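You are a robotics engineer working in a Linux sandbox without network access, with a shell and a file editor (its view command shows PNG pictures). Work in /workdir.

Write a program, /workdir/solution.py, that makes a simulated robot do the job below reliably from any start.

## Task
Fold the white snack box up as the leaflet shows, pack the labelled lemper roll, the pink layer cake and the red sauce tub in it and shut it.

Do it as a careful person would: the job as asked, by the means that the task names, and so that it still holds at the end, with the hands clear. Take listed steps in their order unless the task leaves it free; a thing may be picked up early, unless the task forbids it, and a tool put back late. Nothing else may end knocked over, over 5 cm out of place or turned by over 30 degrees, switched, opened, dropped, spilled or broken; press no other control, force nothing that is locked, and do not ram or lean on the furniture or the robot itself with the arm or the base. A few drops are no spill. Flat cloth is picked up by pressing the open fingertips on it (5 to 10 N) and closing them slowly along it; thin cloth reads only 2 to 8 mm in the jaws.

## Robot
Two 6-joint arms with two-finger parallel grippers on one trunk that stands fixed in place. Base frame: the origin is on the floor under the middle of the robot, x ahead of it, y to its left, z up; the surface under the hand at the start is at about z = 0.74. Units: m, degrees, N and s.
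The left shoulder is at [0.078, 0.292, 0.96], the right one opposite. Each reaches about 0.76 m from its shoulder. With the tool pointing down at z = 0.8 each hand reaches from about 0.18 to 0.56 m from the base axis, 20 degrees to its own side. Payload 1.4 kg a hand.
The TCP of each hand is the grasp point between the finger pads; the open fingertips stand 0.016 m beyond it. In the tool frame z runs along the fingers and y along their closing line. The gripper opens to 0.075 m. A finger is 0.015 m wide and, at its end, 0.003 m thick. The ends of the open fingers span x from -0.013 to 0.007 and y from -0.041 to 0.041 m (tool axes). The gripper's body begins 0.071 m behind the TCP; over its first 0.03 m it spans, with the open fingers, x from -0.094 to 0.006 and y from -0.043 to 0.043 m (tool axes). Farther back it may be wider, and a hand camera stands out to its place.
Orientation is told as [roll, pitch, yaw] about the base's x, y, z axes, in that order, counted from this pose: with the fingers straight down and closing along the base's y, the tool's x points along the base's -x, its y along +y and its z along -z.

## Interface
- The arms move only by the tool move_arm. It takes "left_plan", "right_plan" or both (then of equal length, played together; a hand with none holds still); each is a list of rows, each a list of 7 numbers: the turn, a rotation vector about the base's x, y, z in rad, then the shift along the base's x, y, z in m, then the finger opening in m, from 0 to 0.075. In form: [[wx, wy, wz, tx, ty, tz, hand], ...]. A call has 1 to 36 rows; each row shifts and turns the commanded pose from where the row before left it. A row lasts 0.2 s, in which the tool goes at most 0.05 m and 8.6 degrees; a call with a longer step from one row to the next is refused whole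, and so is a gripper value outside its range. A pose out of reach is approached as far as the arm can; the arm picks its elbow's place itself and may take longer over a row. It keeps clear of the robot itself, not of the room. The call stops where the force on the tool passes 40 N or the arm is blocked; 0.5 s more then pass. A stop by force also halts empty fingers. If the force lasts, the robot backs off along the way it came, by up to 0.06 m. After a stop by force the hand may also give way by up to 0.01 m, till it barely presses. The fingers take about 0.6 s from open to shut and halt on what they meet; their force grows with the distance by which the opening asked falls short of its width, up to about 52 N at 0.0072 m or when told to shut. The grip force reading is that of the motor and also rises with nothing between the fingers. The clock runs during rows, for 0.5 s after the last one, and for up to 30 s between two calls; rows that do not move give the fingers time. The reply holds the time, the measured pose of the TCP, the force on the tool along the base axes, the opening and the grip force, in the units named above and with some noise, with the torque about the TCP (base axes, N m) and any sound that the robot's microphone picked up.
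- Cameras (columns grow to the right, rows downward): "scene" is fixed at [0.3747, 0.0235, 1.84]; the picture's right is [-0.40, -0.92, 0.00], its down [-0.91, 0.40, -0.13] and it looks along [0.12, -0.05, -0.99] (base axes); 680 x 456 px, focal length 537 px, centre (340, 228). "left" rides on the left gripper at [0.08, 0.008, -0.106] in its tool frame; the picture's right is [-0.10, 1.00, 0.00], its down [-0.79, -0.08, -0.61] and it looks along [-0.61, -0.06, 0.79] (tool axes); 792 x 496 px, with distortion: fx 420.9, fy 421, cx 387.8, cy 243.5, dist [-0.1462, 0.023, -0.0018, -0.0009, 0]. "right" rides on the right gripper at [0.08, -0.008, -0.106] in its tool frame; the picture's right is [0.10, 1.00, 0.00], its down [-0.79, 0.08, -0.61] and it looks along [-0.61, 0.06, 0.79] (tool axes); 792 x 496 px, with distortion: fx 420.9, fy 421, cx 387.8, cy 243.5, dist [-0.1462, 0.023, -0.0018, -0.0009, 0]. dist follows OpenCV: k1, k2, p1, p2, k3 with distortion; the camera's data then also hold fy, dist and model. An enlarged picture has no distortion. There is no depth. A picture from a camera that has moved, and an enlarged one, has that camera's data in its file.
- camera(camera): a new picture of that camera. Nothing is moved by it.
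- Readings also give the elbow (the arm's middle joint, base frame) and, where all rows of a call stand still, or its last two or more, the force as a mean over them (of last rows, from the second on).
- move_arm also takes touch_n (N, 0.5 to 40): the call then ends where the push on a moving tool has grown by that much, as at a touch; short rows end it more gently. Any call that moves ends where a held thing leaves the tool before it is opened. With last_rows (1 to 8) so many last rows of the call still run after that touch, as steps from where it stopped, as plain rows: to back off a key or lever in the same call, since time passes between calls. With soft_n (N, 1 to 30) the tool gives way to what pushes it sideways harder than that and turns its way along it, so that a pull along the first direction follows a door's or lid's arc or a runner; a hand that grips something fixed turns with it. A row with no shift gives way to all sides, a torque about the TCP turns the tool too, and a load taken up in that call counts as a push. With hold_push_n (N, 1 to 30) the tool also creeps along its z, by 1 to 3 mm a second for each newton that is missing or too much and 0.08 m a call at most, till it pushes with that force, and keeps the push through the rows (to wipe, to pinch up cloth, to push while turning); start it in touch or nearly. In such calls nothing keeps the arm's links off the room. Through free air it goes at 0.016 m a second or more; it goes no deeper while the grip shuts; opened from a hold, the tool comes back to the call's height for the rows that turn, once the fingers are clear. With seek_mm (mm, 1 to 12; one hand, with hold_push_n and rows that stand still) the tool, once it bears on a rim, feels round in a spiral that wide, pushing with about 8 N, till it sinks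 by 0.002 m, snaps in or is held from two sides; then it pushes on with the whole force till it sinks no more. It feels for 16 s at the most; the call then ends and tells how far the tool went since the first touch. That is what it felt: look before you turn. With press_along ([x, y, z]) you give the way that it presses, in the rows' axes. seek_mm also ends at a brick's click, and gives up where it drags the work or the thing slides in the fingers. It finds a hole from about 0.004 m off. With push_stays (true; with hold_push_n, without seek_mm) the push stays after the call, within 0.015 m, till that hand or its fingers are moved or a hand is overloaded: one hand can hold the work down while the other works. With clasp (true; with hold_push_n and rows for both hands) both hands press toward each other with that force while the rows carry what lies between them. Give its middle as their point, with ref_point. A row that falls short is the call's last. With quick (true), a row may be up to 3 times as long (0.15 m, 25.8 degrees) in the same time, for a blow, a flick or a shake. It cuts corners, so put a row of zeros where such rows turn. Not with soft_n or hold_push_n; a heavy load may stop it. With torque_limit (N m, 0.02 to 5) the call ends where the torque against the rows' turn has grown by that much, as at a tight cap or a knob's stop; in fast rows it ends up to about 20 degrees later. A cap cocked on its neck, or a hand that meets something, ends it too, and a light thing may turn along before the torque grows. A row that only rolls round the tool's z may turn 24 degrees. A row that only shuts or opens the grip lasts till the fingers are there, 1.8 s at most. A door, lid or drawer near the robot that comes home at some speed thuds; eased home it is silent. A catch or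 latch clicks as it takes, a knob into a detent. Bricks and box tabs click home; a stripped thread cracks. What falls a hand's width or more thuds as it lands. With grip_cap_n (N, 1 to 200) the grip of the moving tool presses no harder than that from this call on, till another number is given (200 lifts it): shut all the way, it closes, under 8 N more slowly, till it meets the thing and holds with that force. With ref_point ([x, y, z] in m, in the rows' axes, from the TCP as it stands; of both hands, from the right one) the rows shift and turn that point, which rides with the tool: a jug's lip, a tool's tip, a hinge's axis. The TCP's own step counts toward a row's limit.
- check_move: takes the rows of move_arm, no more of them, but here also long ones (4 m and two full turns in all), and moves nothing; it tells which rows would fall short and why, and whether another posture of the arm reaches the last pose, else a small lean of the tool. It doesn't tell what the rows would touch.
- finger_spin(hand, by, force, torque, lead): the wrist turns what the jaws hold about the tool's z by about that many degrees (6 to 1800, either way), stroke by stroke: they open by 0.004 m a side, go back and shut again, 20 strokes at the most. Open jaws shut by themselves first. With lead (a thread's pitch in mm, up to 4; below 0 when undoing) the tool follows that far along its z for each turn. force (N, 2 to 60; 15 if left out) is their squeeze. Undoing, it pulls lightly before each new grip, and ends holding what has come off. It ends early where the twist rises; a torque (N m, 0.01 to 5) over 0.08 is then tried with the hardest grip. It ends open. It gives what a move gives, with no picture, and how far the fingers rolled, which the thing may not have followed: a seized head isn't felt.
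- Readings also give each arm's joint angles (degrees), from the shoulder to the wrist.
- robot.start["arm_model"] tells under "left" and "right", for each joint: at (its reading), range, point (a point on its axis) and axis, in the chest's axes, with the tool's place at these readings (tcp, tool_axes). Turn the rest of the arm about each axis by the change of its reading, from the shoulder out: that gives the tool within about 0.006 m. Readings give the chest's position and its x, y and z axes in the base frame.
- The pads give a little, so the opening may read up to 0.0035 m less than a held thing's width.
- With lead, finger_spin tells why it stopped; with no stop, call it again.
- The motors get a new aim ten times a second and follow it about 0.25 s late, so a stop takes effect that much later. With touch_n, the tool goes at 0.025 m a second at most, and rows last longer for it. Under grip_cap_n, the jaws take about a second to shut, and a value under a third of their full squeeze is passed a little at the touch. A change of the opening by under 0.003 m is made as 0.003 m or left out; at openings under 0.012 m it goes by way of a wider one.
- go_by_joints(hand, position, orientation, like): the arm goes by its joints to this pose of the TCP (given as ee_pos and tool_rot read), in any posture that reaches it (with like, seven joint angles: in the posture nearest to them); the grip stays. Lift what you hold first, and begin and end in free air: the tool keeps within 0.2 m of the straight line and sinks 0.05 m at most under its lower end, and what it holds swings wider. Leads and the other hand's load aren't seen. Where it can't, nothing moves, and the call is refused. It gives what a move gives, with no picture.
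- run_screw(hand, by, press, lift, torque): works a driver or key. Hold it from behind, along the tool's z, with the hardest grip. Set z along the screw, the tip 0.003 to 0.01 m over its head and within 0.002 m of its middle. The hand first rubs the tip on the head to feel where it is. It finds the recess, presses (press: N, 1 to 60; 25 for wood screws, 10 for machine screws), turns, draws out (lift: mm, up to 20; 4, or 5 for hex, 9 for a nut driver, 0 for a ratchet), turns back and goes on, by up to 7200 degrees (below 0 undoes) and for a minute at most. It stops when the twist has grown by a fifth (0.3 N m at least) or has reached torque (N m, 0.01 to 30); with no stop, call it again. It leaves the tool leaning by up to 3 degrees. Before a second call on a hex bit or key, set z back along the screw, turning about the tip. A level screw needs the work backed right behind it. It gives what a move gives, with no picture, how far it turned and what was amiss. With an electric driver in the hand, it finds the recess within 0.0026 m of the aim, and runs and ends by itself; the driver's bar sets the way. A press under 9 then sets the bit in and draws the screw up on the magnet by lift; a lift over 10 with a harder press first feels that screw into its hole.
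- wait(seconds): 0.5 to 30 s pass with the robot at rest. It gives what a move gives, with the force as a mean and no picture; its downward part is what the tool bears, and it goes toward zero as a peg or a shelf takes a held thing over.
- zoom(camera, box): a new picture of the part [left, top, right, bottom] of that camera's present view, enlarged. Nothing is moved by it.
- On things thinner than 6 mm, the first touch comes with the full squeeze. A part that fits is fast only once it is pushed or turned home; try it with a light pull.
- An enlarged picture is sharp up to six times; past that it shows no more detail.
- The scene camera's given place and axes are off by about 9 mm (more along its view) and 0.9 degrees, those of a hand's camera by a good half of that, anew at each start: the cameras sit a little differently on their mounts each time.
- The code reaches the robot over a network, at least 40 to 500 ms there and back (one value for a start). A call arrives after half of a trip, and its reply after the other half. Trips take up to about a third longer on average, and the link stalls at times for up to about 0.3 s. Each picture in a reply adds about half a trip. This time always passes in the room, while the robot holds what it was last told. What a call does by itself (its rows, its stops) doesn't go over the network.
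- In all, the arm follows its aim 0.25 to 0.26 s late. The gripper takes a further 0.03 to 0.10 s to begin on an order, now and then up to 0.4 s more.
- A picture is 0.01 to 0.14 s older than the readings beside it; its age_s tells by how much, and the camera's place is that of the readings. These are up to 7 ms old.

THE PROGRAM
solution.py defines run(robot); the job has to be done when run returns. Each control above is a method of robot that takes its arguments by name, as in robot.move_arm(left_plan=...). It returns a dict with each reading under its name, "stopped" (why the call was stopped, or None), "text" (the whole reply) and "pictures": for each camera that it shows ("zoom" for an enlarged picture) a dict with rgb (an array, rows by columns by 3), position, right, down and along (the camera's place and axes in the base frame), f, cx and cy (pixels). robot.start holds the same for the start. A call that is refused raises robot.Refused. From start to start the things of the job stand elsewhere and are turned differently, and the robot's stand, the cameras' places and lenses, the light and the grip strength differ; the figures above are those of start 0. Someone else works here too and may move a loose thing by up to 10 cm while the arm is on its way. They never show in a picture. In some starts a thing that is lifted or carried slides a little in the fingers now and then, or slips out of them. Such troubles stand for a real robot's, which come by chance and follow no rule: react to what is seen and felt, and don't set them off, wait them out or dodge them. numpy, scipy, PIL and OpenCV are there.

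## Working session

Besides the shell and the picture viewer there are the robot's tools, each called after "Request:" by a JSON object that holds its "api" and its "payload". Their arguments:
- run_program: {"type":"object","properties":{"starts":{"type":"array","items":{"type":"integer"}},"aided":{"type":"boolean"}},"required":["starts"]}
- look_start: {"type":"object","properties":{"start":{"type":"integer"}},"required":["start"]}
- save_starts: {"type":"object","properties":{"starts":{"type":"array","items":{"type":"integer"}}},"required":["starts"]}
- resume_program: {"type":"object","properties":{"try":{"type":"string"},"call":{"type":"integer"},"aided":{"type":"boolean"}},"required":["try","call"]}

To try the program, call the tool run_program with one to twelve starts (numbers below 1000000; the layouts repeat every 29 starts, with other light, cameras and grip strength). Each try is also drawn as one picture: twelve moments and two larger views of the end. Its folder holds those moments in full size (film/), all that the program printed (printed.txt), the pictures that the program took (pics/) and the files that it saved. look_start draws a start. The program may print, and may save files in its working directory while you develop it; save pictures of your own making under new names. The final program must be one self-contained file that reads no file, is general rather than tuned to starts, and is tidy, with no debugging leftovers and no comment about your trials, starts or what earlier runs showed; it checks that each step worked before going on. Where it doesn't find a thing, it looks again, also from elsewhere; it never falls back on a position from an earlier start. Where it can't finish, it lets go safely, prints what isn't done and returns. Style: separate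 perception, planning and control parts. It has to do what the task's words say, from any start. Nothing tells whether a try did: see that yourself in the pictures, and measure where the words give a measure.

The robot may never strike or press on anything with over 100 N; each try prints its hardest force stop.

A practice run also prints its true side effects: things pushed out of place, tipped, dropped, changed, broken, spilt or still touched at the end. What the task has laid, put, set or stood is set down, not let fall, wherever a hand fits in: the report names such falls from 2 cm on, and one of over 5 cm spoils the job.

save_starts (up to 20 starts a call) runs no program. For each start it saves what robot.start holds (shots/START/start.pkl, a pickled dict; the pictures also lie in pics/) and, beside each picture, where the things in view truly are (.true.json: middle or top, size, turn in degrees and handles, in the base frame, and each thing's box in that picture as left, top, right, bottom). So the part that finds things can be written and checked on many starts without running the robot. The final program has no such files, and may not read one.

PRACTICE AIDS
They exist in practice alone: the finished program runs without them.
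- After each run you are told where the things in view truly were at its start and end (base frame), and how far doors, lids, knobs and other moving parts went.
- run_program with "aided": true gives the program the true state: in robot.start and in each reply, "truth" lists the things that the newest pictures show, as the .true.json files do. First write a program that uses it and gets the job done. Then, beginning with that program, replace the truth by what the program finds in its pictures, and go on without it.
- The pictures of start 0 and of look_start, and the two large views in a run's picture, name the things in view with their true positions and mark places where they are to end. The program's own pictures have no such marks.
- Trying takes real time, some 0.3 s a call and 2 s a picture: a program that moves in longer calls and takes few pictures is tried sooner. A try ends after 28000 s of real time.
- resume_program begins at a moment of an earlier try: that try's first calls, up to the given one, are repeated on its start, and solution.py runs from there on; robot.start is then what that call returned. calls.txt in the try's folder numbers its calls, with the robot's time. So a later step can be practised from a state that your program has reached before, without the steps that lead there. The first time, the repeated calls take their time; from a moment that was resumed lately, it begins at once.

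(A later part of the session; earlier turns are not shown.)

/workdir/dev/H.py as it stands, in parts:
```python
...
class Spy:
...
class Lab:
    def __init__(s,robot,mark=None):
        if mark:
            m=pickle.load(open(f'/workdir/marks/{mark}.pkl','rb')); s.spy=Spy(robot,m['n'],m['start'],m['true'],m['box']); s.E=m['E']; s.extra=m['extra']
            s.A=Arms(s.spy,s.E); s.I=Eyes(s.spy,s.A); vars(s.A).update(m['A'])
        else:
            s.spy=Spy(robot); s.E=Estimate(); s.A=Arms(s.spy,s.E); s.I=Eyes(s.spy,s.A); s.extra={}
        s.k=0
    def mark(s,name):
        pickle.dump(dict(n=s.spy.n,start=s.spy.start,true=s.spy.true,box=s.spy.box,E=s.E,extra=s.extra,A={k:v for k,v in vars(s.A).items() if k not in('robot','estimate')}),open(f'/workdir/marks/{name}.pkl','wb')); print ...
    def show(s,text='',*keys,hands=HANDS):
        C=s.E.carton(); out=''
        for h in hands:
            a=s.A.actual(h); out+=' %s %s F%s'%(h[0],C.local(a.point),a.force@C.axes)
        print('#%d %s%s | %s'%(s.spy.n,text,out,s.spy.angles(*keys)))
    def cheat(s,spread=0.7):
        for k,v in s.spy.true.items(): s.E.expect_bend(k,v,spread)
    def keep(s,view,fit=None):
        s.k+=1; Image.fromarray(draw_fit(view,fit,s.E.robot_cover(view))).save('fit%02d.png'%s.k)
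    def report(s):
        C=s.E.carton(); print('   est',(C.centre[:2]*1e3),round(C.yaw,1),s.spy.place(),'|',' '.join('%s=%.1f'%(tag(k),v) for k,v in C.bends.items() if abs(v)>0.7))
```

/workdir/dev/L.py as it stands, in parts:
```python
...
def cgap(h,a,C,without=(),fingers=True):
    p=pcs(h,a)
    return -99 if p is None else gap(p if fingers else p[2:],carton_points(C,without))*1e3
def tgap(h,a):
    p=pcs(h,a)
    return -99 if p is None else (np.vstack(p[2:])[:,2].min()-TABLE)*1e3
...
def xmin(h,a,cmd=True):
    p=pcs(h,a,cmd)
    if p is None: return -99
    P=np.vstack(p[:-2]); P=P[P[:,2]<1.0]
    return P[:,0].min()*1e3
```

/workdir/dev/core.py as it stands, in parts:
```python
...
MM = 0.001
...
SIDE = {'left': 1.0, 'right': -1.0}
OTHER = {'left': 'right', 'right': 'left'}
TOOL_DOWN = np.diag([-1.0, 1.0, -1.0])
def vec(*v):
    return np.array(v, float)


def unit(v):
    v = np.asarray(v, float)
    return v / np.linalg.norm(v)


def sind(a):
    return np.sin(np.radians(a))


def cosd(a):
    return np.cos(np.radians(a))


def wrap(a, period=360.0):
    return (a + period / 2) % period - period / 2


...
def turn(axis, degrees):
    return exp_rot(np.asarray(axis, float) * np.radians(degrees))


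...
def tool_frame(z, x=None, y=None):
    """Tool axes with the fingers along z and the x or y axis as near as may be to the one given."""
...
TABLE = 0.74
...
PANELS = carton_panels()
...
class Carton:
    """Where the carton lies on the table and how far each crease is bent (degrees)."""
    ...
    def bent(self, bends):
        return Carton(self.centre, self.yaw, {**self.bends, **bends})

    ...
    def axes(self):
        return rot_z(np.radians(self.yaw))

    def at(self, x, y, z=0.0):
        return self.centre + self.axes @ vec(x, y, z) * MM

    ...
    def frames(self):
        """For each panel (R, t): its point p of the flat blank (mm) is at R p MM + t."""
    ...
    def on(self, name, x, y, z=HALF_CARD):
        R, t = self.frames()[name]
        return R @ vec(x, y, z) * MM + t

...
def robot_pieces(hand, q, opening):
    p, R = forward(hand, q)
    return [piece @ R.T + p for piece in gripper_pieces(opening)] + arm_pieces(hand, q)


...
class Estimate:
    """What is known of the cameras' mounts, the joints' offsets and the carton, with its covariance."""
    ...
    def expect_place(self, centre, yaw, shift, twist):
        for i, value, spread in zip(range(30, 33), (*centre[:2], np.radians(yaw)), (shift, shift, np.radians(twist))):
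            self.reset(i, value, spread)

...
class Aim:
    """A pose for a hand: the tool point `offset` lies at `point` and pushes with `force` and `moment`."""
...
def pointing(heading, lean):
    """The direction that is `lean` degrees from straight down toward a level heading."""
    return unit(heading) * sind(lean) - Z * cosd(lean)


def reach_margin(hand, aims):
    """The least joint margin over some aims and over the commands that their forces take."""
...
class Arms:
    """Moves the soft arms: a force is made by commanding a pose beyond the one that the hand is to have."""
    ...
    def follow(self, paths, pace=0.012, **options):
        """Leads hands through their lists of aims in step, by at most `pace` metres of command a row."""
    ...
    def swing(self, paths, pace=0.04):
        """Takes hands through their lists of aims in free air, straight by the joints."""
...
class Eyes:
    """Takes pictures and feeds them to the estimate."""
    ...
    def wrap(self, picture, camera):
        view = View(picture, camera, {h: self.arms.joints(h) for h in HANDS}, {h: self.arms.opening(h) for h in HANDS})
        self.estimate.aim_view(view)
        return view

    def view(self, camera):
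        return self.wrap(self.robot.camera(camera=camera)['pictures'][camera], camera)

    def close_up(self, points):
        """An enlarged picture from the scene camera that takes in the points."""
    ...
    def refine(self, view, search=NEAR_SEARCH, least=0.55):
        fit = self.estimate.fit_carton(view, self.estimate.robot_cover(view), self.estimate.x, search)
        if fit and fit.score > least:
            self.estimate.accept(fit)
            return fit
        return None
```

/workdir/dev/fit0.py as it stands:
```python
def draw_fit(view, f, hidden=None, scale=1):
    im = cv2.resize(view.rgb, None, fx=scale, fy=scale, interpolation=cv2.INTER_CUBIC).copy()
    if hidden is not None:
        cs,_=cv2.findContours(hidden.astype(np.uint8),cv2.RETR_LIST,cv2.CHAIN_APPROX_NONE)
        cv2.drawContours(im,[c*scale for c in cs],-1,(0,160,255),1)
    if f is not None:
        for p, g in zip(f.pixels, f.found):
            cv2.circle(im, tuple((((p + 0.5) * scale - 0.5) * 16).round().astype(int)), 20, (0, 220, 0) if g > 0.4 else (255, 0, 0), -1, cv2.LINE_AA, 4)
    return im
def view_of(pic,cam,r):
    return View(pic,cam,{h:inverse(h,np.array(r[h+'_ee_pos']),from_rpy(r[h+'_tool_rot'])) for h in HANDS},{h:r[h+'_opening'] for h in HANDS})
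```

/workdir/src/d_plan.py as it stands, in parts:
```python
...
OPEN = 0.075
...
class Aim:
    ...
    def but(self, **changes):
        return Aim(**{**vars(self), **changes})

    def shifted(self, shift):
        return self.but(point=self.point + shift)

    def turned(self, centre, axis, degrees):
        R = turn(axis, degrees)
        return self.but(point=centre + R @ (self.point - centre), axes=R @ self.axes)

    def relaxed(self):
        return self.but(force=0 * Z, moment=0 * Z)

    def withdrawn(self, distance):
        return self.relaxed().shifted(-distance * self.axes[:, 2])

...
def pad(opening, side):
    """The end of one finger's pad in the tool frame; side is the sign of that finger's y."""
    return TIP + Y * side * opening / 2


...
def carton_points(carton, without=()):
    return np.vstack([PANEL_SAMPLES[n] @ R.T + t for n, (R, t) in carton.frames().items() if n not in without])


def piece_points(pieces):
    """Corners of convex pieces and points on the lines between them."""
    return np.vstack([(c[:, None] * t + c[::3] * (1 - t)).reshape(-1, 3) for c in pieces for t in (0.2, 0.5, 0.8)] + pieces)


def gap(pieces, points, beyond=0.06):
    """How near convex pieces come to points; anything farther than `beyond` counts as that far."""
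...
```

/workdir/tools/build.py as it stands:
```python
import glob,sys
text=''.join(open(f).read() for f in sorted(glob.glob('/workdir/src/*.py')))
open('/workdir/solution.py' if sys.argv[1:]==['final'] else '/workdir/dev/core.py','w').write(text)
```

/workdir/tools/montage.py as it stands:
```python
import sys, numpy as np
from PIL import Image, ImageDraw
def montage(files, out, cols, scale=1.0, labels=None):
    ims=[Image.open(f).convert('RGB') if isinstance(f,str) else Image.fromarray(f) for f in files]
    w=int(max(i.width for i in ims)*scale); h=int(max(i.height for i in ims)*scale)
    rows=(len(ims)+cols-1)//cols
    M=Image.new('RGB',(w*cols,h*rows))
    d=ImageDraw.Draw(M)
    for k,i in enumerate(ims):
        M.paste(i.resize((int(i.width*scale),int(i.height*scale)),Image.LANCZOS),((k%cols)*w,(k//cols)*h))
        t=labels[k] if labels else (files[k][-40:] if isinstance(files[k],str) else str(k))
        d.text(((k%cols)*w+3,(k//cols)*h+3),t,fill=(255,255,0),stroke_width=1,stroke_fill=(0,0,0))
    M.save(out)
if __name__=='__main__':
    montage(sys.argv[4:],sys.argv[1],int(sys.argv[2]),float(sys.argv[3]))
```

```bash
cd /workdir; cat > /tmp/s.py <<'E'
import sys; sys.path.insert(0,'/workdir/dev')
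from L import *
import itertools
def swingp(C,name,x,r,t):
    P=PANELS[name]; return C.bent({name:t}).on(name,x,P.crease[1]+P.away[1]*r,0)
for cx,cy,yaw in ((0.45,0,155),(0.46,0.0,145),(0.46,0.04,155),(0.44,0.03,165)):
  C0=Carton((cx,cy),yaw).bent({'front':83}); ex,ey=C0.axes[:,0],C0.axes[:,1]
  out=[]
  for x,y,head,lean,roll in itertools.product((150,160),(0,),(120,150,180),(15,25,35),range(0,360,45)):
    hd=turn(Z,head)@ex; z=pointing(hd,lean)
    a=Aim(C0.at(x,y,3),tool_frame(z,x=turn(Z,roll)@ex),0.0,force=-20*Z)
    m=reach_margin('left',[a])
    if m<8: continue
    g=min(cgap('left',a,C0.bent({'back':t,'lid':6}),['base',('outer',1),('rim',1),('inner',1)]) for t in (70,90,105,120,138))
    if g>5: out.append((round(g),x,y,head,lean,roll,round(m),round(tgap('left',a)),round(xmin('left',a))))
  print(cx,cy,yaw,len(out),sorted(out,reverse=True)[:5])
  for lean,side in ((30,0),(40,0),(40,20),(50,20)):
    R=tool_frame(turn(ey,side)@pointing(-ey,lean),x=ex); ms=[]
    for t in (22,50,80,110,130,143):
        a=Aim(swingp(C0,'back',40,220,t),R,0.03); ms.append(round(reach_margin('right',[a])))
    print('   push',lean,side,ms)
  R=tool_frame(pointing(ey,15),x=ex); print('   front',reach_margin('left',[Aim(C0.at(30,-126,0),R,0.03,force=14*ey)]))
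E
python3 /tmp/s.py
```

```text
0.45 0 155 19 [(27, 160, 0, 180, 35, 225, 19, 18, 103), (20, 150, 0, 180, 35, 225, 18, 18, 111), (18, 160, 0, 180, 35, 90, 14, 46, 104), (17, 160, 0, 150, 35, 225, 10, 35, 106), (16, 160, 0, 180, 35, 270, 26, 46, 119)]
   push 30 0 [34, 49, 43, 43, 43, 35]
   push 40 0 [30, 43, 56, 56, 52, 50]
   push 40 20 [14, 28, 48, 49, 46, 45]
   push 50 20 [13, 23, 39, 48, 45, 43]
   front 25.32489738403693
0.46 0.0 145 9 [(18, 160, 0, 180, 35, 90, 18, 46, 124), (16, 160, 0, 180, 35, 270, 19, 46, 129), (16, 160, 0, 150, 35, 270, 20, 47, 143), (12, 150, 0, 180, 35, 90, 20, 46, 131), (11, 160, 0, 150, 35, 90, 28, 26, 170)]
   push 30 0 [21, 41, 48, 45, 42, 31]
   push 40 0 [15, 33, 53, 46, 44, 42]
   push 40 20 [2, 22, 45, 40, 39, 38]
   push 50 20 [-3, 14, 36, 40, 38, 37]
   front -99.0
0.46 0.04 155 12 [(27, 160, 0, 180, 35, 225, 12, 18, 107), (20, 150, 0, 180, 35, 225, 11, 18, 114), (18, 160, 0, 180, 35, 90, 12, 46, 113), (16, 160, 0, 180, 35, 270, 19, 46, 123), (16, 160, 0, 150, 35, 270, 15, 47, 131)]
   push 30 0 [34, 52, 44, 40, 26, 8]
   push 40 0 [29, 44, 58, 53, 49, 40]
   push 40 20 [13, 30, 53, 47, 44, 43]
   push 50 20 [11, 24, 44, 45, 43, 42]
   front 22.165159209059375
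0.44 0.03 165 18 [(27, 160, 0, 180, 35, 225, 24, 18, 91), (20, 150, 0, 180, 35, 225, 25, 18, 99), (17, 160, 0, 150, 35, 225, 13, 35, 90), (16, 160, 0, 180, 35, 270, 29, 46, 108), (16, 160, 0, 150, 35, 270, 18, 47, 115)]
   push 30 0 [46, 44, 38, 38, 37, 28]
   push 40 0 [44, 50, 50, 54, 55, 48]
   push 40 20 [26, 37, 54, 56, 52, 50]
   push 50 20 [27, 34, 46, 53, 50, 48]
   front 41.152719847656556
```

```bash
cd /workdir; cat >> src/d_plan.py <<'E'


def rest_aim(hand):
    return Aim(vec(0.27, 0.40 * SIDE[hand], 0.93), TOOL_DOWN, OPEN)


def room(hand, q, opening, obstacles):
    """How far an arm stays from the table and from some points."""
    pieces = robot_pieces(hand, q, opening)
    return min(gap(pieces, obstacles), np.vstack(pieces)[:, 2].min() - TABLE)


def plan_travel(hand, start, goal, obstacles, wanted=0.02):
    """The aims of a way through free air: the first one that keeps clear, else the clearest."""
    def raised(aim, height):
        options = [aim.shifted(height * Z - back * unit((aim.point - vec(0.06, 0.3 * SIDE[hand], 0)) * vec(1, 1, 0)))
                   for back in (0, 0.04, 0.08, 0.12)]
        return [a for a in options if reach_margin(hand, [a]) > 3][:1]

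    def clearance(way):
        joints = [aim.joints(hand) for aim in [start] + way]
        opening = max(start.opening, goal.opening)
        ends = [room(hand, q, opening, obstacles) for q in (joints[0], joints[-1])]
        least = wanted
        for a, b in zip(joints, joints[1:]):
            for share in np.linspace(0, 1, 2 + int(abs(b - a).max() / 0.12))[1:]:
                q = a + (b - a) * share
                allowed = [end + 0.03 * abs(q - e).max() - 0.003 for end, e in zip(ends, (joints[0], joints[-1]))]
                least = min(least, room(hand, q, opening, obstacles) + wanted - min(wanted, *allowed))
        return least

    start, goal = start.relaxed(), goal.relaxed()
    ways = [[]] + [raised(start, a) * (a > 0) + middle + raised(goal, b) * (b > 0)
                   for middle in ([], [rest_aim(hand)])
                   for a, b in ((0, 0.06), (0.06, 0), (0.06, 0.06), (0, 0.14), (0.14, 0), (0.14, 0.14), (0.24, 0.24))]
    best = (-np.inf, [])
    for way in ways:
        best = max(best, (clearance(way + [goal]), way + [goal]), key=lambda pair: pair[0])
        if best[0] >= wanted:
            break
    return best[1]


# ----------------------------------------------------------------------------
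# Planning: strokes that fold the card
# ----------------------------------------------------------------------------
def edge_finger(push, lean, camera, opening=0.03):
    """An aim, as yet without a place, for the end of the rear pad of a hand that leans toward `push`."""
    along = np.cross(push, Z)
    axes = tool_frame(pointing(push, lean), x=along * np.sign(along @ camera))
    return Aim(0 * Z, axes, opening, pad(opening, -np.sign(axes[:, 1] @ push)))


def plan_lift(carton, crease, spot, push, finger, squeeze, lift, degrees):
    """The fingertip bears on a cut edge with `squeeze` newtons and raises it by friction."""
    aims = []
    for t in degrees:
        R, origin = carton.bent({crease: t}).frames()[crease]
        force = R @ (squeeze * push + lift * min(t / 13, 1) * Z)
        aims.append(finger.but(point=R @ vec(*spot, 0) * MM + origin, force=force))
    return aims


def plan_sweep(carton, crease, spot, finger, stations):
    """The pad, hooked under an edge, folds a crease; stations are (degrees, depth of the hook, force, its rise)."""
    aims = []
    for t, depth, force, rise in stations:
        R, origin = carton.bent({crease: t}).frames()[crease]
        away = R @ PANELS[crease].away
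        inward = -carton.axes @ PANELS[crease].away
        down = finger.axes[:, 2] if finger.axes[:, 2] @ R[:, 2] < 0 else -away
        aims.append(finger.but(point=R @ vec(*spot, 0) * MM + origin + down * depth * MM,
                               force=force * (inward * cosd(rise) + Z * sind(rise))))
    return aims


def plan_counter(hold, aims, grip_of_table=0.15):
    """The holding hand's aims: it takes that part of the other hand's level force which the table doesn't."""
    out = []
    for aim in aims:
        level = aim.force * vec(1, 1, 0)
        size = np.linalg.norm(level) + 1e-9
        out.append(hold.but(force=hold.force - level * max(1 + grip_of_table * hold.force[2] / size, 0)))
    return out
E
cat > src/g_job.py <<'E'


# ----------------------------------------------------------------------------
# The job
# ----------------------------------------------------------------------------
class Job:
    def __init__(self, robot):
        self.robot, self.estimate = robot, Estimate()
        self.arms = Arms(robot, self.estimate)
        self.eyes = Eyes(robot, self.arms)

    @property
    def carton(self):
        return self.estimate.carton()

    def travel(self, hand, goal):
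        arms, other = self.arms, OTHER[hand]
        obstacles = np.vstack([carton_points(self.carton),
                               piece_points(robot_pieces(other, arms.joints(other), arms.opening(other)))])
        arms.swing({hand: plan_travel(hand, arms.aim[hand], goal, obstacles)})

    def wait(self, seconds):
        self.arms.reading = self.robot.wait(seconds=seconds)

    def hold_down(self, hand, hold, back=0.03):
        self.travel(hand, hold.withdrawn(back))
        self.arms.follow({hand: [hold.relaxed(), hold]})

    def let_up(self, hand, back=0.03):
        aim = self.arms.aim[hand]
        self.arms.follow({hand: [aim.relaxed(), aim.withdrawn(back)]}, pace=0.02)

    def stroke(self, hand, aims, hold, pace=0.012):
        self.arms.follow({hand: aims, OTHER[hand]: plan_counter(hold, aims)}, pace=pace)

    def feel_for_edge(self, hand, edge, push):
        """Sets the fingertip down beside an edge that lies on the table and slides it up against it."""
        self.arms.follow({hand: [edge.shifted(-0.006 * push).but(force=-2.5 * Z), edge.but(force=5 * push - 2.3 * Z)]},
                         pace=0.007)
E
python3 - <<'E'
s=open('/workdir/dev/H.py').read()
s=s.replace("s.A=Arms(s.spy,s.E); s.I=Eyes(s.spy,s.A); vars(s.A).update(m['A'])","s.J=Job(s.spy); s.A=s.J.arms; s.I=s.J.eyes; s.J.estimate=s.A.estimate=s.I.estimate=s.E; vars(s.A).update(m['A']); vars(s.J).update(m.get('J',{}))")
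s=s.replace("s.spy=Spy(robot); s.E=Estimate(); s.A=Arms(s.spy,s.E); s.I=Eyes(s.spy,s.A); s.extra={}","s.spy=Spy(robot); s.J=Job(s.spy); s.E=s.J.estimate; s.A=s.J.arms; s.I=s.J.eyes; s.extra={}")
s=s.replace("extra=s.extra,A=","extra=s.extra,J={k:v for k,v in vars(s.J).items() if k not in('robot','estimate','arms','eyes')},A=")
s+='''    def sync(s,cam='scene'):
        """true bends, place by the camera"""
        s.I.view('scene'); s.cheat(); 
        if s.spy.box: s.E.expect_place(np.array(s.spy.box['centre']),s.spy.box['yaw'],0.01,2)
        v=s.I.close_up(carton_points(s.E.carton())); s.cheat(); f=s.I.refine(v,least=0.3); s.keep(v,f); print('   fit',f and round(f.score,2),end=''); s.report(); return s.E.carton()
'''
open('/workdir/dev/H.py','w').write(s)
E
cat > solution.py <<'E'
import sys; sys.path.insert(0,'/workdir/dev')
from H import *
def run(robot):
    L=Lab(robot,'creased2'); A,E,I,J=L.A,L.E,L.I,L.J; L.cheat(); C=E.carton(); ex,ey=C.axes[:,0],C.axes[:,1]
    J.let_up('right'); A.follow({'left':[A.aim['left'].relaxed().shifted(0.06*Z-0.02*ey)]},pace=0.03)
    J.travel('right',rest_aim('right'))
    h='left'; Rw,_=C.frames()['front']
    pinch=Aim(C.on('front',20,-61.5-22),tool_frame(Rw@Y,x=ex),0.04)
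    J.travel(h,pinch.withdrawn(0.06)); A.follow({h:[pinch]},pace=0.02)
    A.follow({h:[pinch.but(opening=0.0)]},grip_cap_n=20); L.show('pinched',hands=[h]); print(A.opening(h),A.reading['left_grip_force'])
    D=Carton((0.47,0.0),155,C.bends)
    def moved(a,t):
        c=C.centre+(D.centre-C.centre)*t; return a.turned(C.centre,Z,wrap(D.yaw-C.yaw)*t).shifted(c-C.centre)
    A.follow({h:[moved(A.aim[h],t).shifted(0.002*Z*(t<1)) for t in (0,0.3,0.6,0.9,1)]}); L.show('carried',hands=[h])
    A.follow({h:[A.aim[h].but(opening=0.03)]}); J.let_up(h,0.06); J.travel(h,rest_aim(h))
    C=L.sync(); ex,ey=C.axes[:,0],C.axes[:,1]; L.mark('carried')
    hold=Aim(C.at(0,5,3),tool_frame(pointing(ey,15),x=ex),0.0,force=-25*Z)
    J.hold_down('left',hold)
    h='right'; push=unit(vec(0.34,-0.94,0)); spot=(-105,232.9)
    finger=edge_finger(C.axes@push,15,ex)
    aims=plan_lift(C,'back',spot,push,finger,8,2.4,(0,6,13,20,28,36,44,52))
    J.travel(h,aims[0].relaxed().shifted(0.02*Z-0.007*C.axes@push)); v=I.view(h); f=I.refine(v); L.keep(v,f); I.view('scene'); L.report(); C=E.carton()
    aims=plan_lift(C,'back',spot,push,finger,8,2.4,(0,6,13,20,28,36,44,52))
    J.feel_for_edge(h,aims[0],C.axes@push); L.show('edge',hands=[h]); L.mark('wingedge')
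    for a in aims: J.stroke(h,[a],hold); L.show('lift',hands=[h])
    J.stroke(h,[A.aim[h].relaxed().shifted(0.03*ey+0.02*Z)],hold); L.show('off',hands=[h])
    L.mark('back1')
E
python3 tools/build.py
```

```text
(no output)
```

Request:
{"api": "resume_program", "payload": {"try": "runs/030_start28", "call": 99, "aided": true}}

```text
start 28: the program crashed; ended at 360 s after 12 calls; force stops 0; side effects: none; picture: runs/031_start28/film.png
truly, at the start (base frame, m): white snack box middle [0.458, -0.008, 0.741], turned 179.0 degrees; labelled lemper roll middle [0.538, 0.311, 0.757], turned -80.0 degrees; white snack box inside top [0.458, -0.012, 0.743], turned 179.0 degrees; pink layer cake middle [0.326, 0.187, 0.751], turned 53.0 degrees; red sauce tub middle [0.518, -0.384, 0.753], turned -85.0 degrees; white snack box right lid wing middle [0.343, -0.192, 0.741], turned to 0.0 degrees (shut 90.0, open 0.0); white snack box right back ear middle [0.334, -0.097, 0.741], turned to 0.0 degrees (shut 90.0, open 0.0); white snack box lid middle [0.454, -0.194, 0.741], turned to -0.0 degrees (shut 90.0, open 0.0); white snack box back wall middle [0.456, -0.102, 0.741], turned to -0.0 degrees (shut 90.0, open 0.0); white snack box tuck flap middle [0.452, -0.283, 0.741], turned to -0.0 degrees (shut 90.0, open 0.0); white snack box right front ear middle [0.338, 0.088, 0.741], turned to -0.0 degrees (shut 90.0, open 0.0); white snack box right outer wall middle [0.327, -0.005, 0.741], turned to 0.0 degrees (shut 90.0, open 0.0); white snack box right wall top middle [0.292, -0.004, 0.741], turned to 0.0 degrees (shut 90.0, open 0.0); white snack box right inner wall middle [0.256, -0.003, 0.741], turned to 0.0 degrees (shut 90.0, open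 0.0); white snack box left lid wing middle [0.565, -0.197, 0.741], turned to 0.0 degrees (shut 90.0, open 0.0); white snack box front wall middle [0.461, 0.086, 0.741], turned to 0.0 degrees (shut 90.0, open 0.0)
truly, at the end (base frame, m): white snack box middle [0.467, -0.004, 0.742], turned 155.0 degrees; labelled lemper roll middle [0.538, 0.311, 0.757], turned -80.0 degrees; white snack box inside top [0.466, -0.008, 0.743], turned 155.0 degrees; pink layer cake middle [0.326, 0.187, 0.751], turned 53.0 degrees; red sauce tub middle [0.518, -0.384, 0.753], turned -85.0 degrees; white snack box tuck flap middle [0.35, -0.253, 0.742], turned to 0.0 degrees (shut 90.0, open 0.0); white snack box lid middle [0.388, -0.173, 0.742], turned to 0.1 degrees (shut 90.0, open 0.0); white snack box right lid wing middle [0.287, -0.126, 0.742], turned to 0.1 degrees (shut 90.0, open 0.0); white snack box left lid wing middle [0.489, -0.221, 0.742], turned to 0.0 degrees (shut 90.0, open 0.0); white snack box right front ear middle [0.385, 0.108, 0.772], turned to -1.0 degrees (shut 90.0, open 0.0); white snack box right inner wall middle [0.285, 0.082, 0.742], turned to -0.0 degrees (shut 90.0, open 0.0); white snack box right wall top middle [0.316, 0.067, 0.742], turned to -0.0 degrees (shut 90.0, open 0.0); white snack box back wall middle [0.427, -0.089, 0.741], turned to -0.0 degrees (shut 90.0, open 0.0); white snack box right outer wall middle [0.349, 0.052, 0.742], turned to 0.0 degrees (shut 90.0, open 0.0); white snack box right back ear middle [0.317, -0.036, 0.742], turned to 0.1 degrees (shut 90.0, open 0.0); white snack box left back ear middle [0.539, -0.14, 0.742], turned to 0.0 degrees (shut 90.0, open 0.0)
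truly, parts that move: white snack box right lid wing turns from 90 (shut) to 0 (open) degrees: 0 at the start, 0 to 0.1 on the way, 0.1 at the end; white snack box right back ear turns from 90 (shut) to 0 (open) degrees: 0 at the start, 0 to 0.1 on the way, 0.1 at the end; white snack box lid turns from 90 (shut) to 0 (open) degrees: -0 at the start, -0 to 0.1 on the way, 0.1 at the end; white snack box back wall turns from 90 (shut) to 0 (open) degrees: -0 at the start, -0 to 0.2 on the way, -0 at the end; white snack box tuck flap turns from 90 (shut) to 0 (open) degrees: -0 at the start, -0 to -0 on the way, 0 at the end; white snack box right front ear turns from 90 (shut) to 0 (open) degrees: -0 at the start, -1.1 to -0 on the way, -1 at the end; white snack box right outer wall turns from 90 (shut) to 0 (open) degrees: 0 at the start, 0 to 0.1 on the way, 0 at the end; white snack box right wall top turns from 90 (shut) to 0 (open) degrees: 0 at the start, 0 to 0 on the way, -0 at the end
#105 pinched l [ 17.1 -64.1  27. ] F[-0.1  0.3 -1.2] | front=81.6 fe+=-1.0 fe-=-1.0
0.0025 20.2
#106 carried l [-20.4 -69.3  26.2] F[-0.1  0.1 -0.7] | front=81.9 fe+=-1.0 fe-=-1.0
   fit 0.84   est [468.6  -0.5] 155.4 box [467  -4 742] yaw 155.0 tilt 0 | front=81.6 fe+=-1.0 fe-=-1.0
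MARK carried 111
Traceback (most recent call last):
  File "solution.py", line 18, in run
    J.hold_down('left',hold)
    ~~~~~~~~~~~^^^^^^^^^^^^^
  File "/workdir/dev/core.py", line 1005, in hold_down
    self.travel(hand, hold.withdrawn(back))
    ~~~~~~~~~~~^^^^^^^^^^^^^^^^^^^^^^^^^^^^
  File "/workdir/dev/core.py", line 999, in travel
    arms.swing({hand: plan_travel(hand, arms.aim[hand], goal, obstacles)})
                      ~~~~~~~~~~~^^^^^^^^^^^^^^^^^^^^^^^^^^^^^^^^^^^^^^^
  File "/workdir/dev/core.py", line 791, in plan_travel
    best = max(best, (clearance(way + [goal]), way + [goal]), key=lambda pair: pair[0])
                      ~~~~~~~~~^^^^^^^^^^^^^^
  File "/workdir/dev/core.py", line 776, in clearance
    ends = [room(hand, q, opening, obstacles) for q in (joints[0], joints[-1])]
            ~~~~^^^^^^^^^^^^^^^^^^^^^^^^^^^^^
  File "/workdir/dev/core.py", line 762, in room
    pieces = robot_pieces(hand, q, opening)
  File "/workdir/dev/core.py", line 300, in robot_pieces
    p, R = forward(hand, q)
           ~~~~~~~^^^^^^^^^
  File "/workdir/dev/core.py", line 109, in forward
    return arm_links(hand, q)[:2]
           ~~~~~~~~~^^^^^^^^^
  File "/workdir/dev/core.py", line 96, in arm_links
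    R1 = rot_z(-s * q[0])
                    ~^^^
TypeError: 'NoneType' object is not subscriptable
```

```bash
cd /workdir; ls; wc -l src/*.py dev/*.py solution.py
```

```text
dev
marks
pics
runs
shots
solution.py
src
start0
tools
view
   143 src/a_math.py
   158 src/b_model.py
   354 src/c_vision.py
   182 src/d_plan.py
   104 src/e_control.py
    38 src/f_senses.py
    39 src/g_job.py
    57 dev/H.py
    44 dev/L.py
  1018 dev/core.py
    11 dev/fit0.py
    60 dev/kin.py
    79 dev/lib.py
    27 solution.py
  2314 total
```

```bash
cd /workdir; cat src/a_math.py src/b_model.py
```

```text
import numpy as np
import cv2
from scipy.spatial import ConvexHull
from scipy.spatial.transform import Rotation

# ----------------------------------------------------------------------------
# Geometry
# ----------------------------------------------------------------------------
MM = 0.001
X, Y, Z = np.eye(3)
HANDS = ('left', 'right')
SIDE = {'left': 1.0, 'right': -1.0}
OTHER = {'left': 'right', 'right': 'left'}
TOOL_DOWN = np.diag([-1.0, 1.0, -1.0])


def vec(*v):
    return np.array(v, float)


def unit(v):
    v = np.asarray(v, float)
    return v / np.linalg.norm(v)


def sind(a):
    return np.sin(np.radians(a))


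def cosd(a):
    return np.cos(np.radians(a))


def wrap(a, period=360.0):
    return (a + period / 2) % period - period / 2


def exp_rot(w):
    return cv2.Rodrigues(np.asarray(w, float))[0]


def log_rot(R):
    return Rotation.from_matrix(R).as_rotvec()


def turn(axis, degrees):
    return exp_rot(np.asarray(axis, float) * np.radians(degrees))


def rot_x(t):
    c, s = np.cos(t), np.sin(t)
    return np.array([[1.0, 0, 0], [0, c, -s], [0, s, c]])


def rot_y(t):
    c, s = np.cos(t), np.sin(t)
    return np.array([[c, 0, s], [0, 1.0, 0], [-s, 0, c]])


def rot_z(t):
    c, s = np.cos(t), np.sin(t)
    return np.array([[c, -s, 0], [s, c, 0], [0, 0, 1.0]])


def from_rpy(rpy):
    return Rotation.from_euler('xyz', rpy, degrees=True).as_matrix() @ TOOL_DOWN


def to_rpy(R):
    return Rotation.from_matrix(R @ TOOL_DOWN).as_euler('xyz', degrees=True)


def tool_frame(z, x=None, y=None):
    """Tool axes with the fingers along z and the x or y axis as near as may be to the one given."""
    z = unit(z)
    if x is not None:
        x = unit(x - z * np.dot(x, z))
        return np.column_stack([x, np.cross(z, x), z])
    y = unit(y - z * np.dot(y, z))
    return np.column_stack([np.cross(y, z), y, z])


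# ----------------------------------------------------------------------------
# The arms: yaw, shoulder, elbow, wrist pitch, wrist yaw, roll
# ----------------------------------------------------------------------------
UPPER_ARM, FOREARM, FOREARM_BEND, WRIST = 0.264, 0.25224, np.radians(13.76), 0.074
WRIST_TO_TCP = vec(0.0443, 0.0, 0.166)
JOINT_RANGE = np.radians([[-148, 173], [-88, 118], [22, 175], [-88, 88], [2, 178], [-118, 118]])
JOINT_STIFFNESS = vec(80, 80, 80, 10, 10, 10)


def arm_links(hand, q):
    """TCP, tool axes, and a point on and the direction of each joint's axis."""
    s = SIDE[hand]
    p0 = vec(0.06, 0.3 * s, 0.96)
    R1 = rot_z(-s * q[0])
    p1 = p0 + 0.02 * R1[:, 0]
    p2 = p1 + UPPER_ARM * (R1 @ rot_y(q[1]))[:, 2]
    p3 = p2 + FOREARM * (R1 @ rot_y(q[1] + q[2] - FOREARM_BEND))[:, 2]
    R4 = R1 @ rot_y(q[1] + q[2] + q[3])
    p4 = p3 + WRIST * R4[:, 2]
    R5 = R4 @ rot_x(-s * (q[4] - np.pi / 2))
    R = R5 @ rot_z(-s * q[5])
    axes = np.array([-s * Z, R1[:, 1], R1[:, 1], R1[:, 1], -s * R4[:, 0], -s * R5[:, 2]])
    return p4 + R @ WRIST_TO_TCP, R, np.array([p0, p1, p2, p3, p4, p4]), axes


def forward(hand, q):
    return arm_links(hand, q)[:2]


def jacobian(hand, q):
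    p, _, points, axes = arm_links(hand, q)
    return np.vstack([np.cross(axes, p - points).T, axes.T])


def inverse(hand, p, R):
    s = SIDE[hand]
    w = p - R @ WRIST_TO_TCP - vec(0.06, 0.3 * s, 0.96)
    yaw = np.arctan2(w[1], w[0])
    M = rot_z(-yaw) @ R
    swing = -np.arcsin(np.clip(M[1, 2], -1, 1))
    pitch = np.arctan2(M[0, 2], M[2, 2])
    if pitch < -1.0:
        pitch += 2 * np.pi
    N = rot_x(-swing) @ rot_y(-pitch) @ M
    out = np.hypot(w[0], w[1]) - 0.02 - WRIST * np.sin(pitch)
    up = w[2] - WRIST * np.cos(pitch)
    c = (out ** 2 + up ** 2 - UPPER_ARM ** 2 - FOREARM ** 2) / (2 * UPPER_ARM * FOREARM)
    if abs(c) > 1:
        return None
    bend = np.arccos(c)
    shoulder = np.arctan2(out, up) - np.arctan2(FOREARM * np.sin(bend), UPPER_ARM + FOREARM * c)
    elbow = bend + FOREARM_BEND
    return vec(-s * yaw, shoulder, elbow, pitch - shoulder - elbow, np.pi / 2 - s * swing,
               -s * np.arctan2(N[1, 0], N[0, 0]))


def joint_margin(q):
    """Degrees left to the nearest joint limit; below zero out of reach."""
    if q is None:
        return -99.0
    return np.degrees(min((q - JOINT_RANGE[:, 0]).min(), (JOINT_RANGE[:, 1] - q).min()))


# ----------------------------------------------------------------------------
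# The carton. Its frame: x to the right wall, y to the lid, z up from the table; lengths in mm.
# ----------------------------------------------------------------------------
TABLE = 0.74
HALF_CARD = 1.5


class Panel:
    """One face of the blank: its crease (a point and the direction away from it) and its cut edges."""

    def __init__(self, parent, crease, away, *cuts):
        self.parent = parent
        self.crease = vec(*crease, HALF_CARD)
        self.away = vec(*away, 0)
        self.axis = np.cross(self.away, Z)
        self.cuts = [np.array(c, float) for c in cuts]
        corners = np.vstack(self.cuts).astype(np.float32)
        self.hull = cv2.convexHull(corners, clockwise=False)[:, 0].astype(float)

    def mirrored(self, sx, sy, parent):
        flip = vec(sx, sy)
        cuts = [(c * flip)[::int(sx * sy)] for c in self.cuts]
        return Panel(parent, self.crease[:2] * flip, self.away[:2] * flip, *cuts)


def arc(cx, cy, r, a0, a1, n):
    return [(cx + r * cosd(a), cy + r * sind(a)) for a in np.linspace(a0, a1, n)]


def carton_panels():
    """All panels, parents first. Cut edges run with the card on their left."""
    slots = [[(x - 2.6, y - 13.1), (x - 2.6, y + 13.1), (x + 2.6, y + 13.1), (x + 2.6, y - 13.1), (x - 2.6, y - 13.1)]
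             for x in (-91.3, 91.3) for y in (-32.2, 32.2)]
    corners = [[(98.2 * sx, 61.5 * sy)] for sx in (-1, 1) for sy in (-1, 1)]
    P = {'base': Panel(None, (0, 0), (0, 1), *slots, *corners)}
    P['front'] = Panel('base', (0, -61.5), (0, -1), [(-95, -126), (-11, -126)], arc(0, -126, 11, 180, 0, 7),
                       [(11, -126), (95, -126)], [(95, -61.5)], [(-95, -61.5)])
    P['back'] = Panel('base', (0, 61.5), (0, 1), [(95, 126.5), (87, 126.5)], [(-87, 126.5), (-95, 126.5)],
                      [(95, 61.5)], [(-95, 61.5)])
    P['lid'] = Panel('back', (0, 126.5), (0, 1), [(87, 126.5)], [(-87, 126.5)], [(87, 239.4), (87, 246), (82, 246)],
                     [(-82, 246), (-87, 246), (-87, 239.4)])
    P['flap'] = Panel('lid', (0, 246), (0, 1), [(82, 246)] + arc(60, 282.5, 22, 0, 90, 5)
                      + arc(-60, 282.5, 22, 90, 180, 5) + [(-82, 246)])
    ear = Panel(None, (95, 0), (1, 0), [(95, 64.8), (147.8, 64.8), (151.7, 68.8), (151.7, 108.3), (127, 122), (95, 124)])
    outer = Panel(None, (98.2, 0), (1, 0), [(98.2, -62.9), (163.3, -62.9), (163.3, -58.6)],
                  [(163.3, 58.6), (163.3, 62.9), (98.2, 62.9)])
    rim = Panel(None, (163.3, 0), (1, 0), [(163.3, -58.6), (170, -58.6)], [(170, 58.6), (163.3, 58.6)])
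    tab = [(232, 20.3), (235, 22.3), (235, 42.3), (232, 44.5)]
    inner = Panel(None, (170, 0), (1, 0), [(170, -58.6), (232, -55.7)] + [(x, -y) for x, y in tab[::-1]] + tab
                  + [(232, 55.7), (170, 58.6)])
    wing = Panel(None, (87, 0), (1, 0), [(87, 129.2), (95.3, 130.6), (104.7, 134.6), (114.3, 141.6), (124, 151.7),
                                         (133, 163.2), (142.3, 179.6), (142.3, 219.4), (87, 239.4)])
    for s in (1, -1):
        P['front ear', s] = ear.mirrored(s, -1, 'front')
        P['back ear', s] = ear.mirrored(s, 1, 'back')
        P['outer', s] = outer.mirrored(s, 1, 'base')
        P['rim', s] = rim.mirrored(s, 1, ('outer', s))
        P['inner', s] = inner.mirrored(s, 1, ('rim', s))
        P['wing', s] = wing.mirrored(s, 1, 'lid')
    return P


PANELS = carton_panels()
NAMES = list(PANELS)
CREASES = NAMES[1:]


def creases_above(name):
    return [] if name == 'base' else creases_above(PANELS[name].parent) + [name]


MOVED_BY = np.array([[c in creases_above(n) for c in CREASES] for n in NAMES])


class Carton:
    """Where the carton lies on the table and how far each crease is bent (degrees)."""

    def __init__(self, centre, yaw, bends=None):
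        self.centre = vec(centre[0], centre[1], TABLE)
        self.yaw = yaw
        self.bends = dict.fromkeys(CREASES, 0.0) if bends is None else dict(bends)

    def bent(self, bends):
        return Carton(self.centre, self.yaw, {**self.bends, **bends})

    @property
    def axes(self):
        return rot_z(np.radians(self.yaw))

    def at(self, x, y, z=0.0):
        return self.centre + self.axes @ vec(x, y, z) * MM

    def local(self, p):
        return (p - self.centre) @ self.axes / MM

    def frames(self):
        """For each panel (R, t): its point p of the flat blank (mm) is at R p MM + t."""
        F = {'base': (self.axes, self.centre)}
        for name in CREASES:
            panel = PANELS[name]
            R, t = F[panel.parent]
            fold = turn(panel.axis, self.bends[name])
            F[name] = (R @ fold, t + R @ (panel.crease - fold @ panel.crease) * MM)
        return F

    def on(self, name, x, y, z=HALF_CARD):
        R, t = self.frames()[name]
        return R @ vec(x, y, z) * MM + t

    def normal(self, name):
        """The direction in which a panel's inner face looks."""
        return self.frames()[name][0][:, 2]


# ----------------------------------------------------------------------------
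# The robot's shape, as convex pieces given by their corners
# ----------------------------------------------------------------------------
def cuboid(xs, ys, zs):
    return np.array([(x, y, z) for x in xs for y in ys for z in zs], float)


def rod(a, b, radius):
    axis = unit(b - a)
    u = unit(np.cross(axis, X if abs(axis[0]) < 0.7 else Y))
    ring = np.array([cosd(t) * u + sind(t) * np.cross(axis, u) for t in range(0, 360, 45)]) * radius
    return np.vstack([a + ring, b + ring])


FINGER = [np.array([(5, 0, 16), (-8, 0, 15), (6, 3, 15), (-8, 3, 15), (11, 0, -58), (11, 22, -58), (-59, 0, -58), (-59, 16, -58)], float),
          np.array([(11, 0, -58), (11, 22, -58), (-59, 0, -58), (-59, 16, -58), (12, 0, -72), (12, 23, -72), (-90, 0, -72), (-90, 16, -72)], float)]
PALM = [cuboid((-94, 6), (-50, 50), (-95, -71)), rod(vec(-44, 0, -90), vec(-44, 0, -140), 34)]
CAMERA_MOUNT = [rod(vec(-20, 0, -125), vec(85, 0, -118), 7), cuboid((72, 106), (-24, 24), (-136, -102))]


def gripper_pieces(opening):
    """The gripper's pieces in the tool frame (m): fingers, palm, camera."""
    fingers = [(piece + vec(0, opening / MM / 2, 0)) * vec(1, s, 1) for piece in FINGER for s in (1, -1)]
    return [piece * MM for piece in fingers + PALM + CAMERA_MOUNT]


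def slider_piece(opening, hand):
    """The plate that carries one finger and reaches across the hand camera's view."""
    ends = (vec(-38, 24) + opening / MM / 2) * SIDE[hand]
    return cuboid((-20, 12), ends, (-80, -66)) * MM


def arm_pieces(hand, q):
    """Wrist motor, wrist, forearm and upper arm in the base frame."""
    _, _, joints, axes = arm_links(hand, q)
    motor = rod(joints[4] - 0.035 * SIDE[hand] * axes[4], joints[4] + 0.098 * SIDE[hand] * axes[4], 0.036)
    return [motor] + [rod(joints[i], joints[i + 1], 0.048) for i in (3, 2, 1)]


def robot_pieces(hand, q, opening):
    p, R = forward(hand, q)
    return [piece @ R.T + p for piece in gripper_pieces(opening)] + arm_pieces(hand, q)
```

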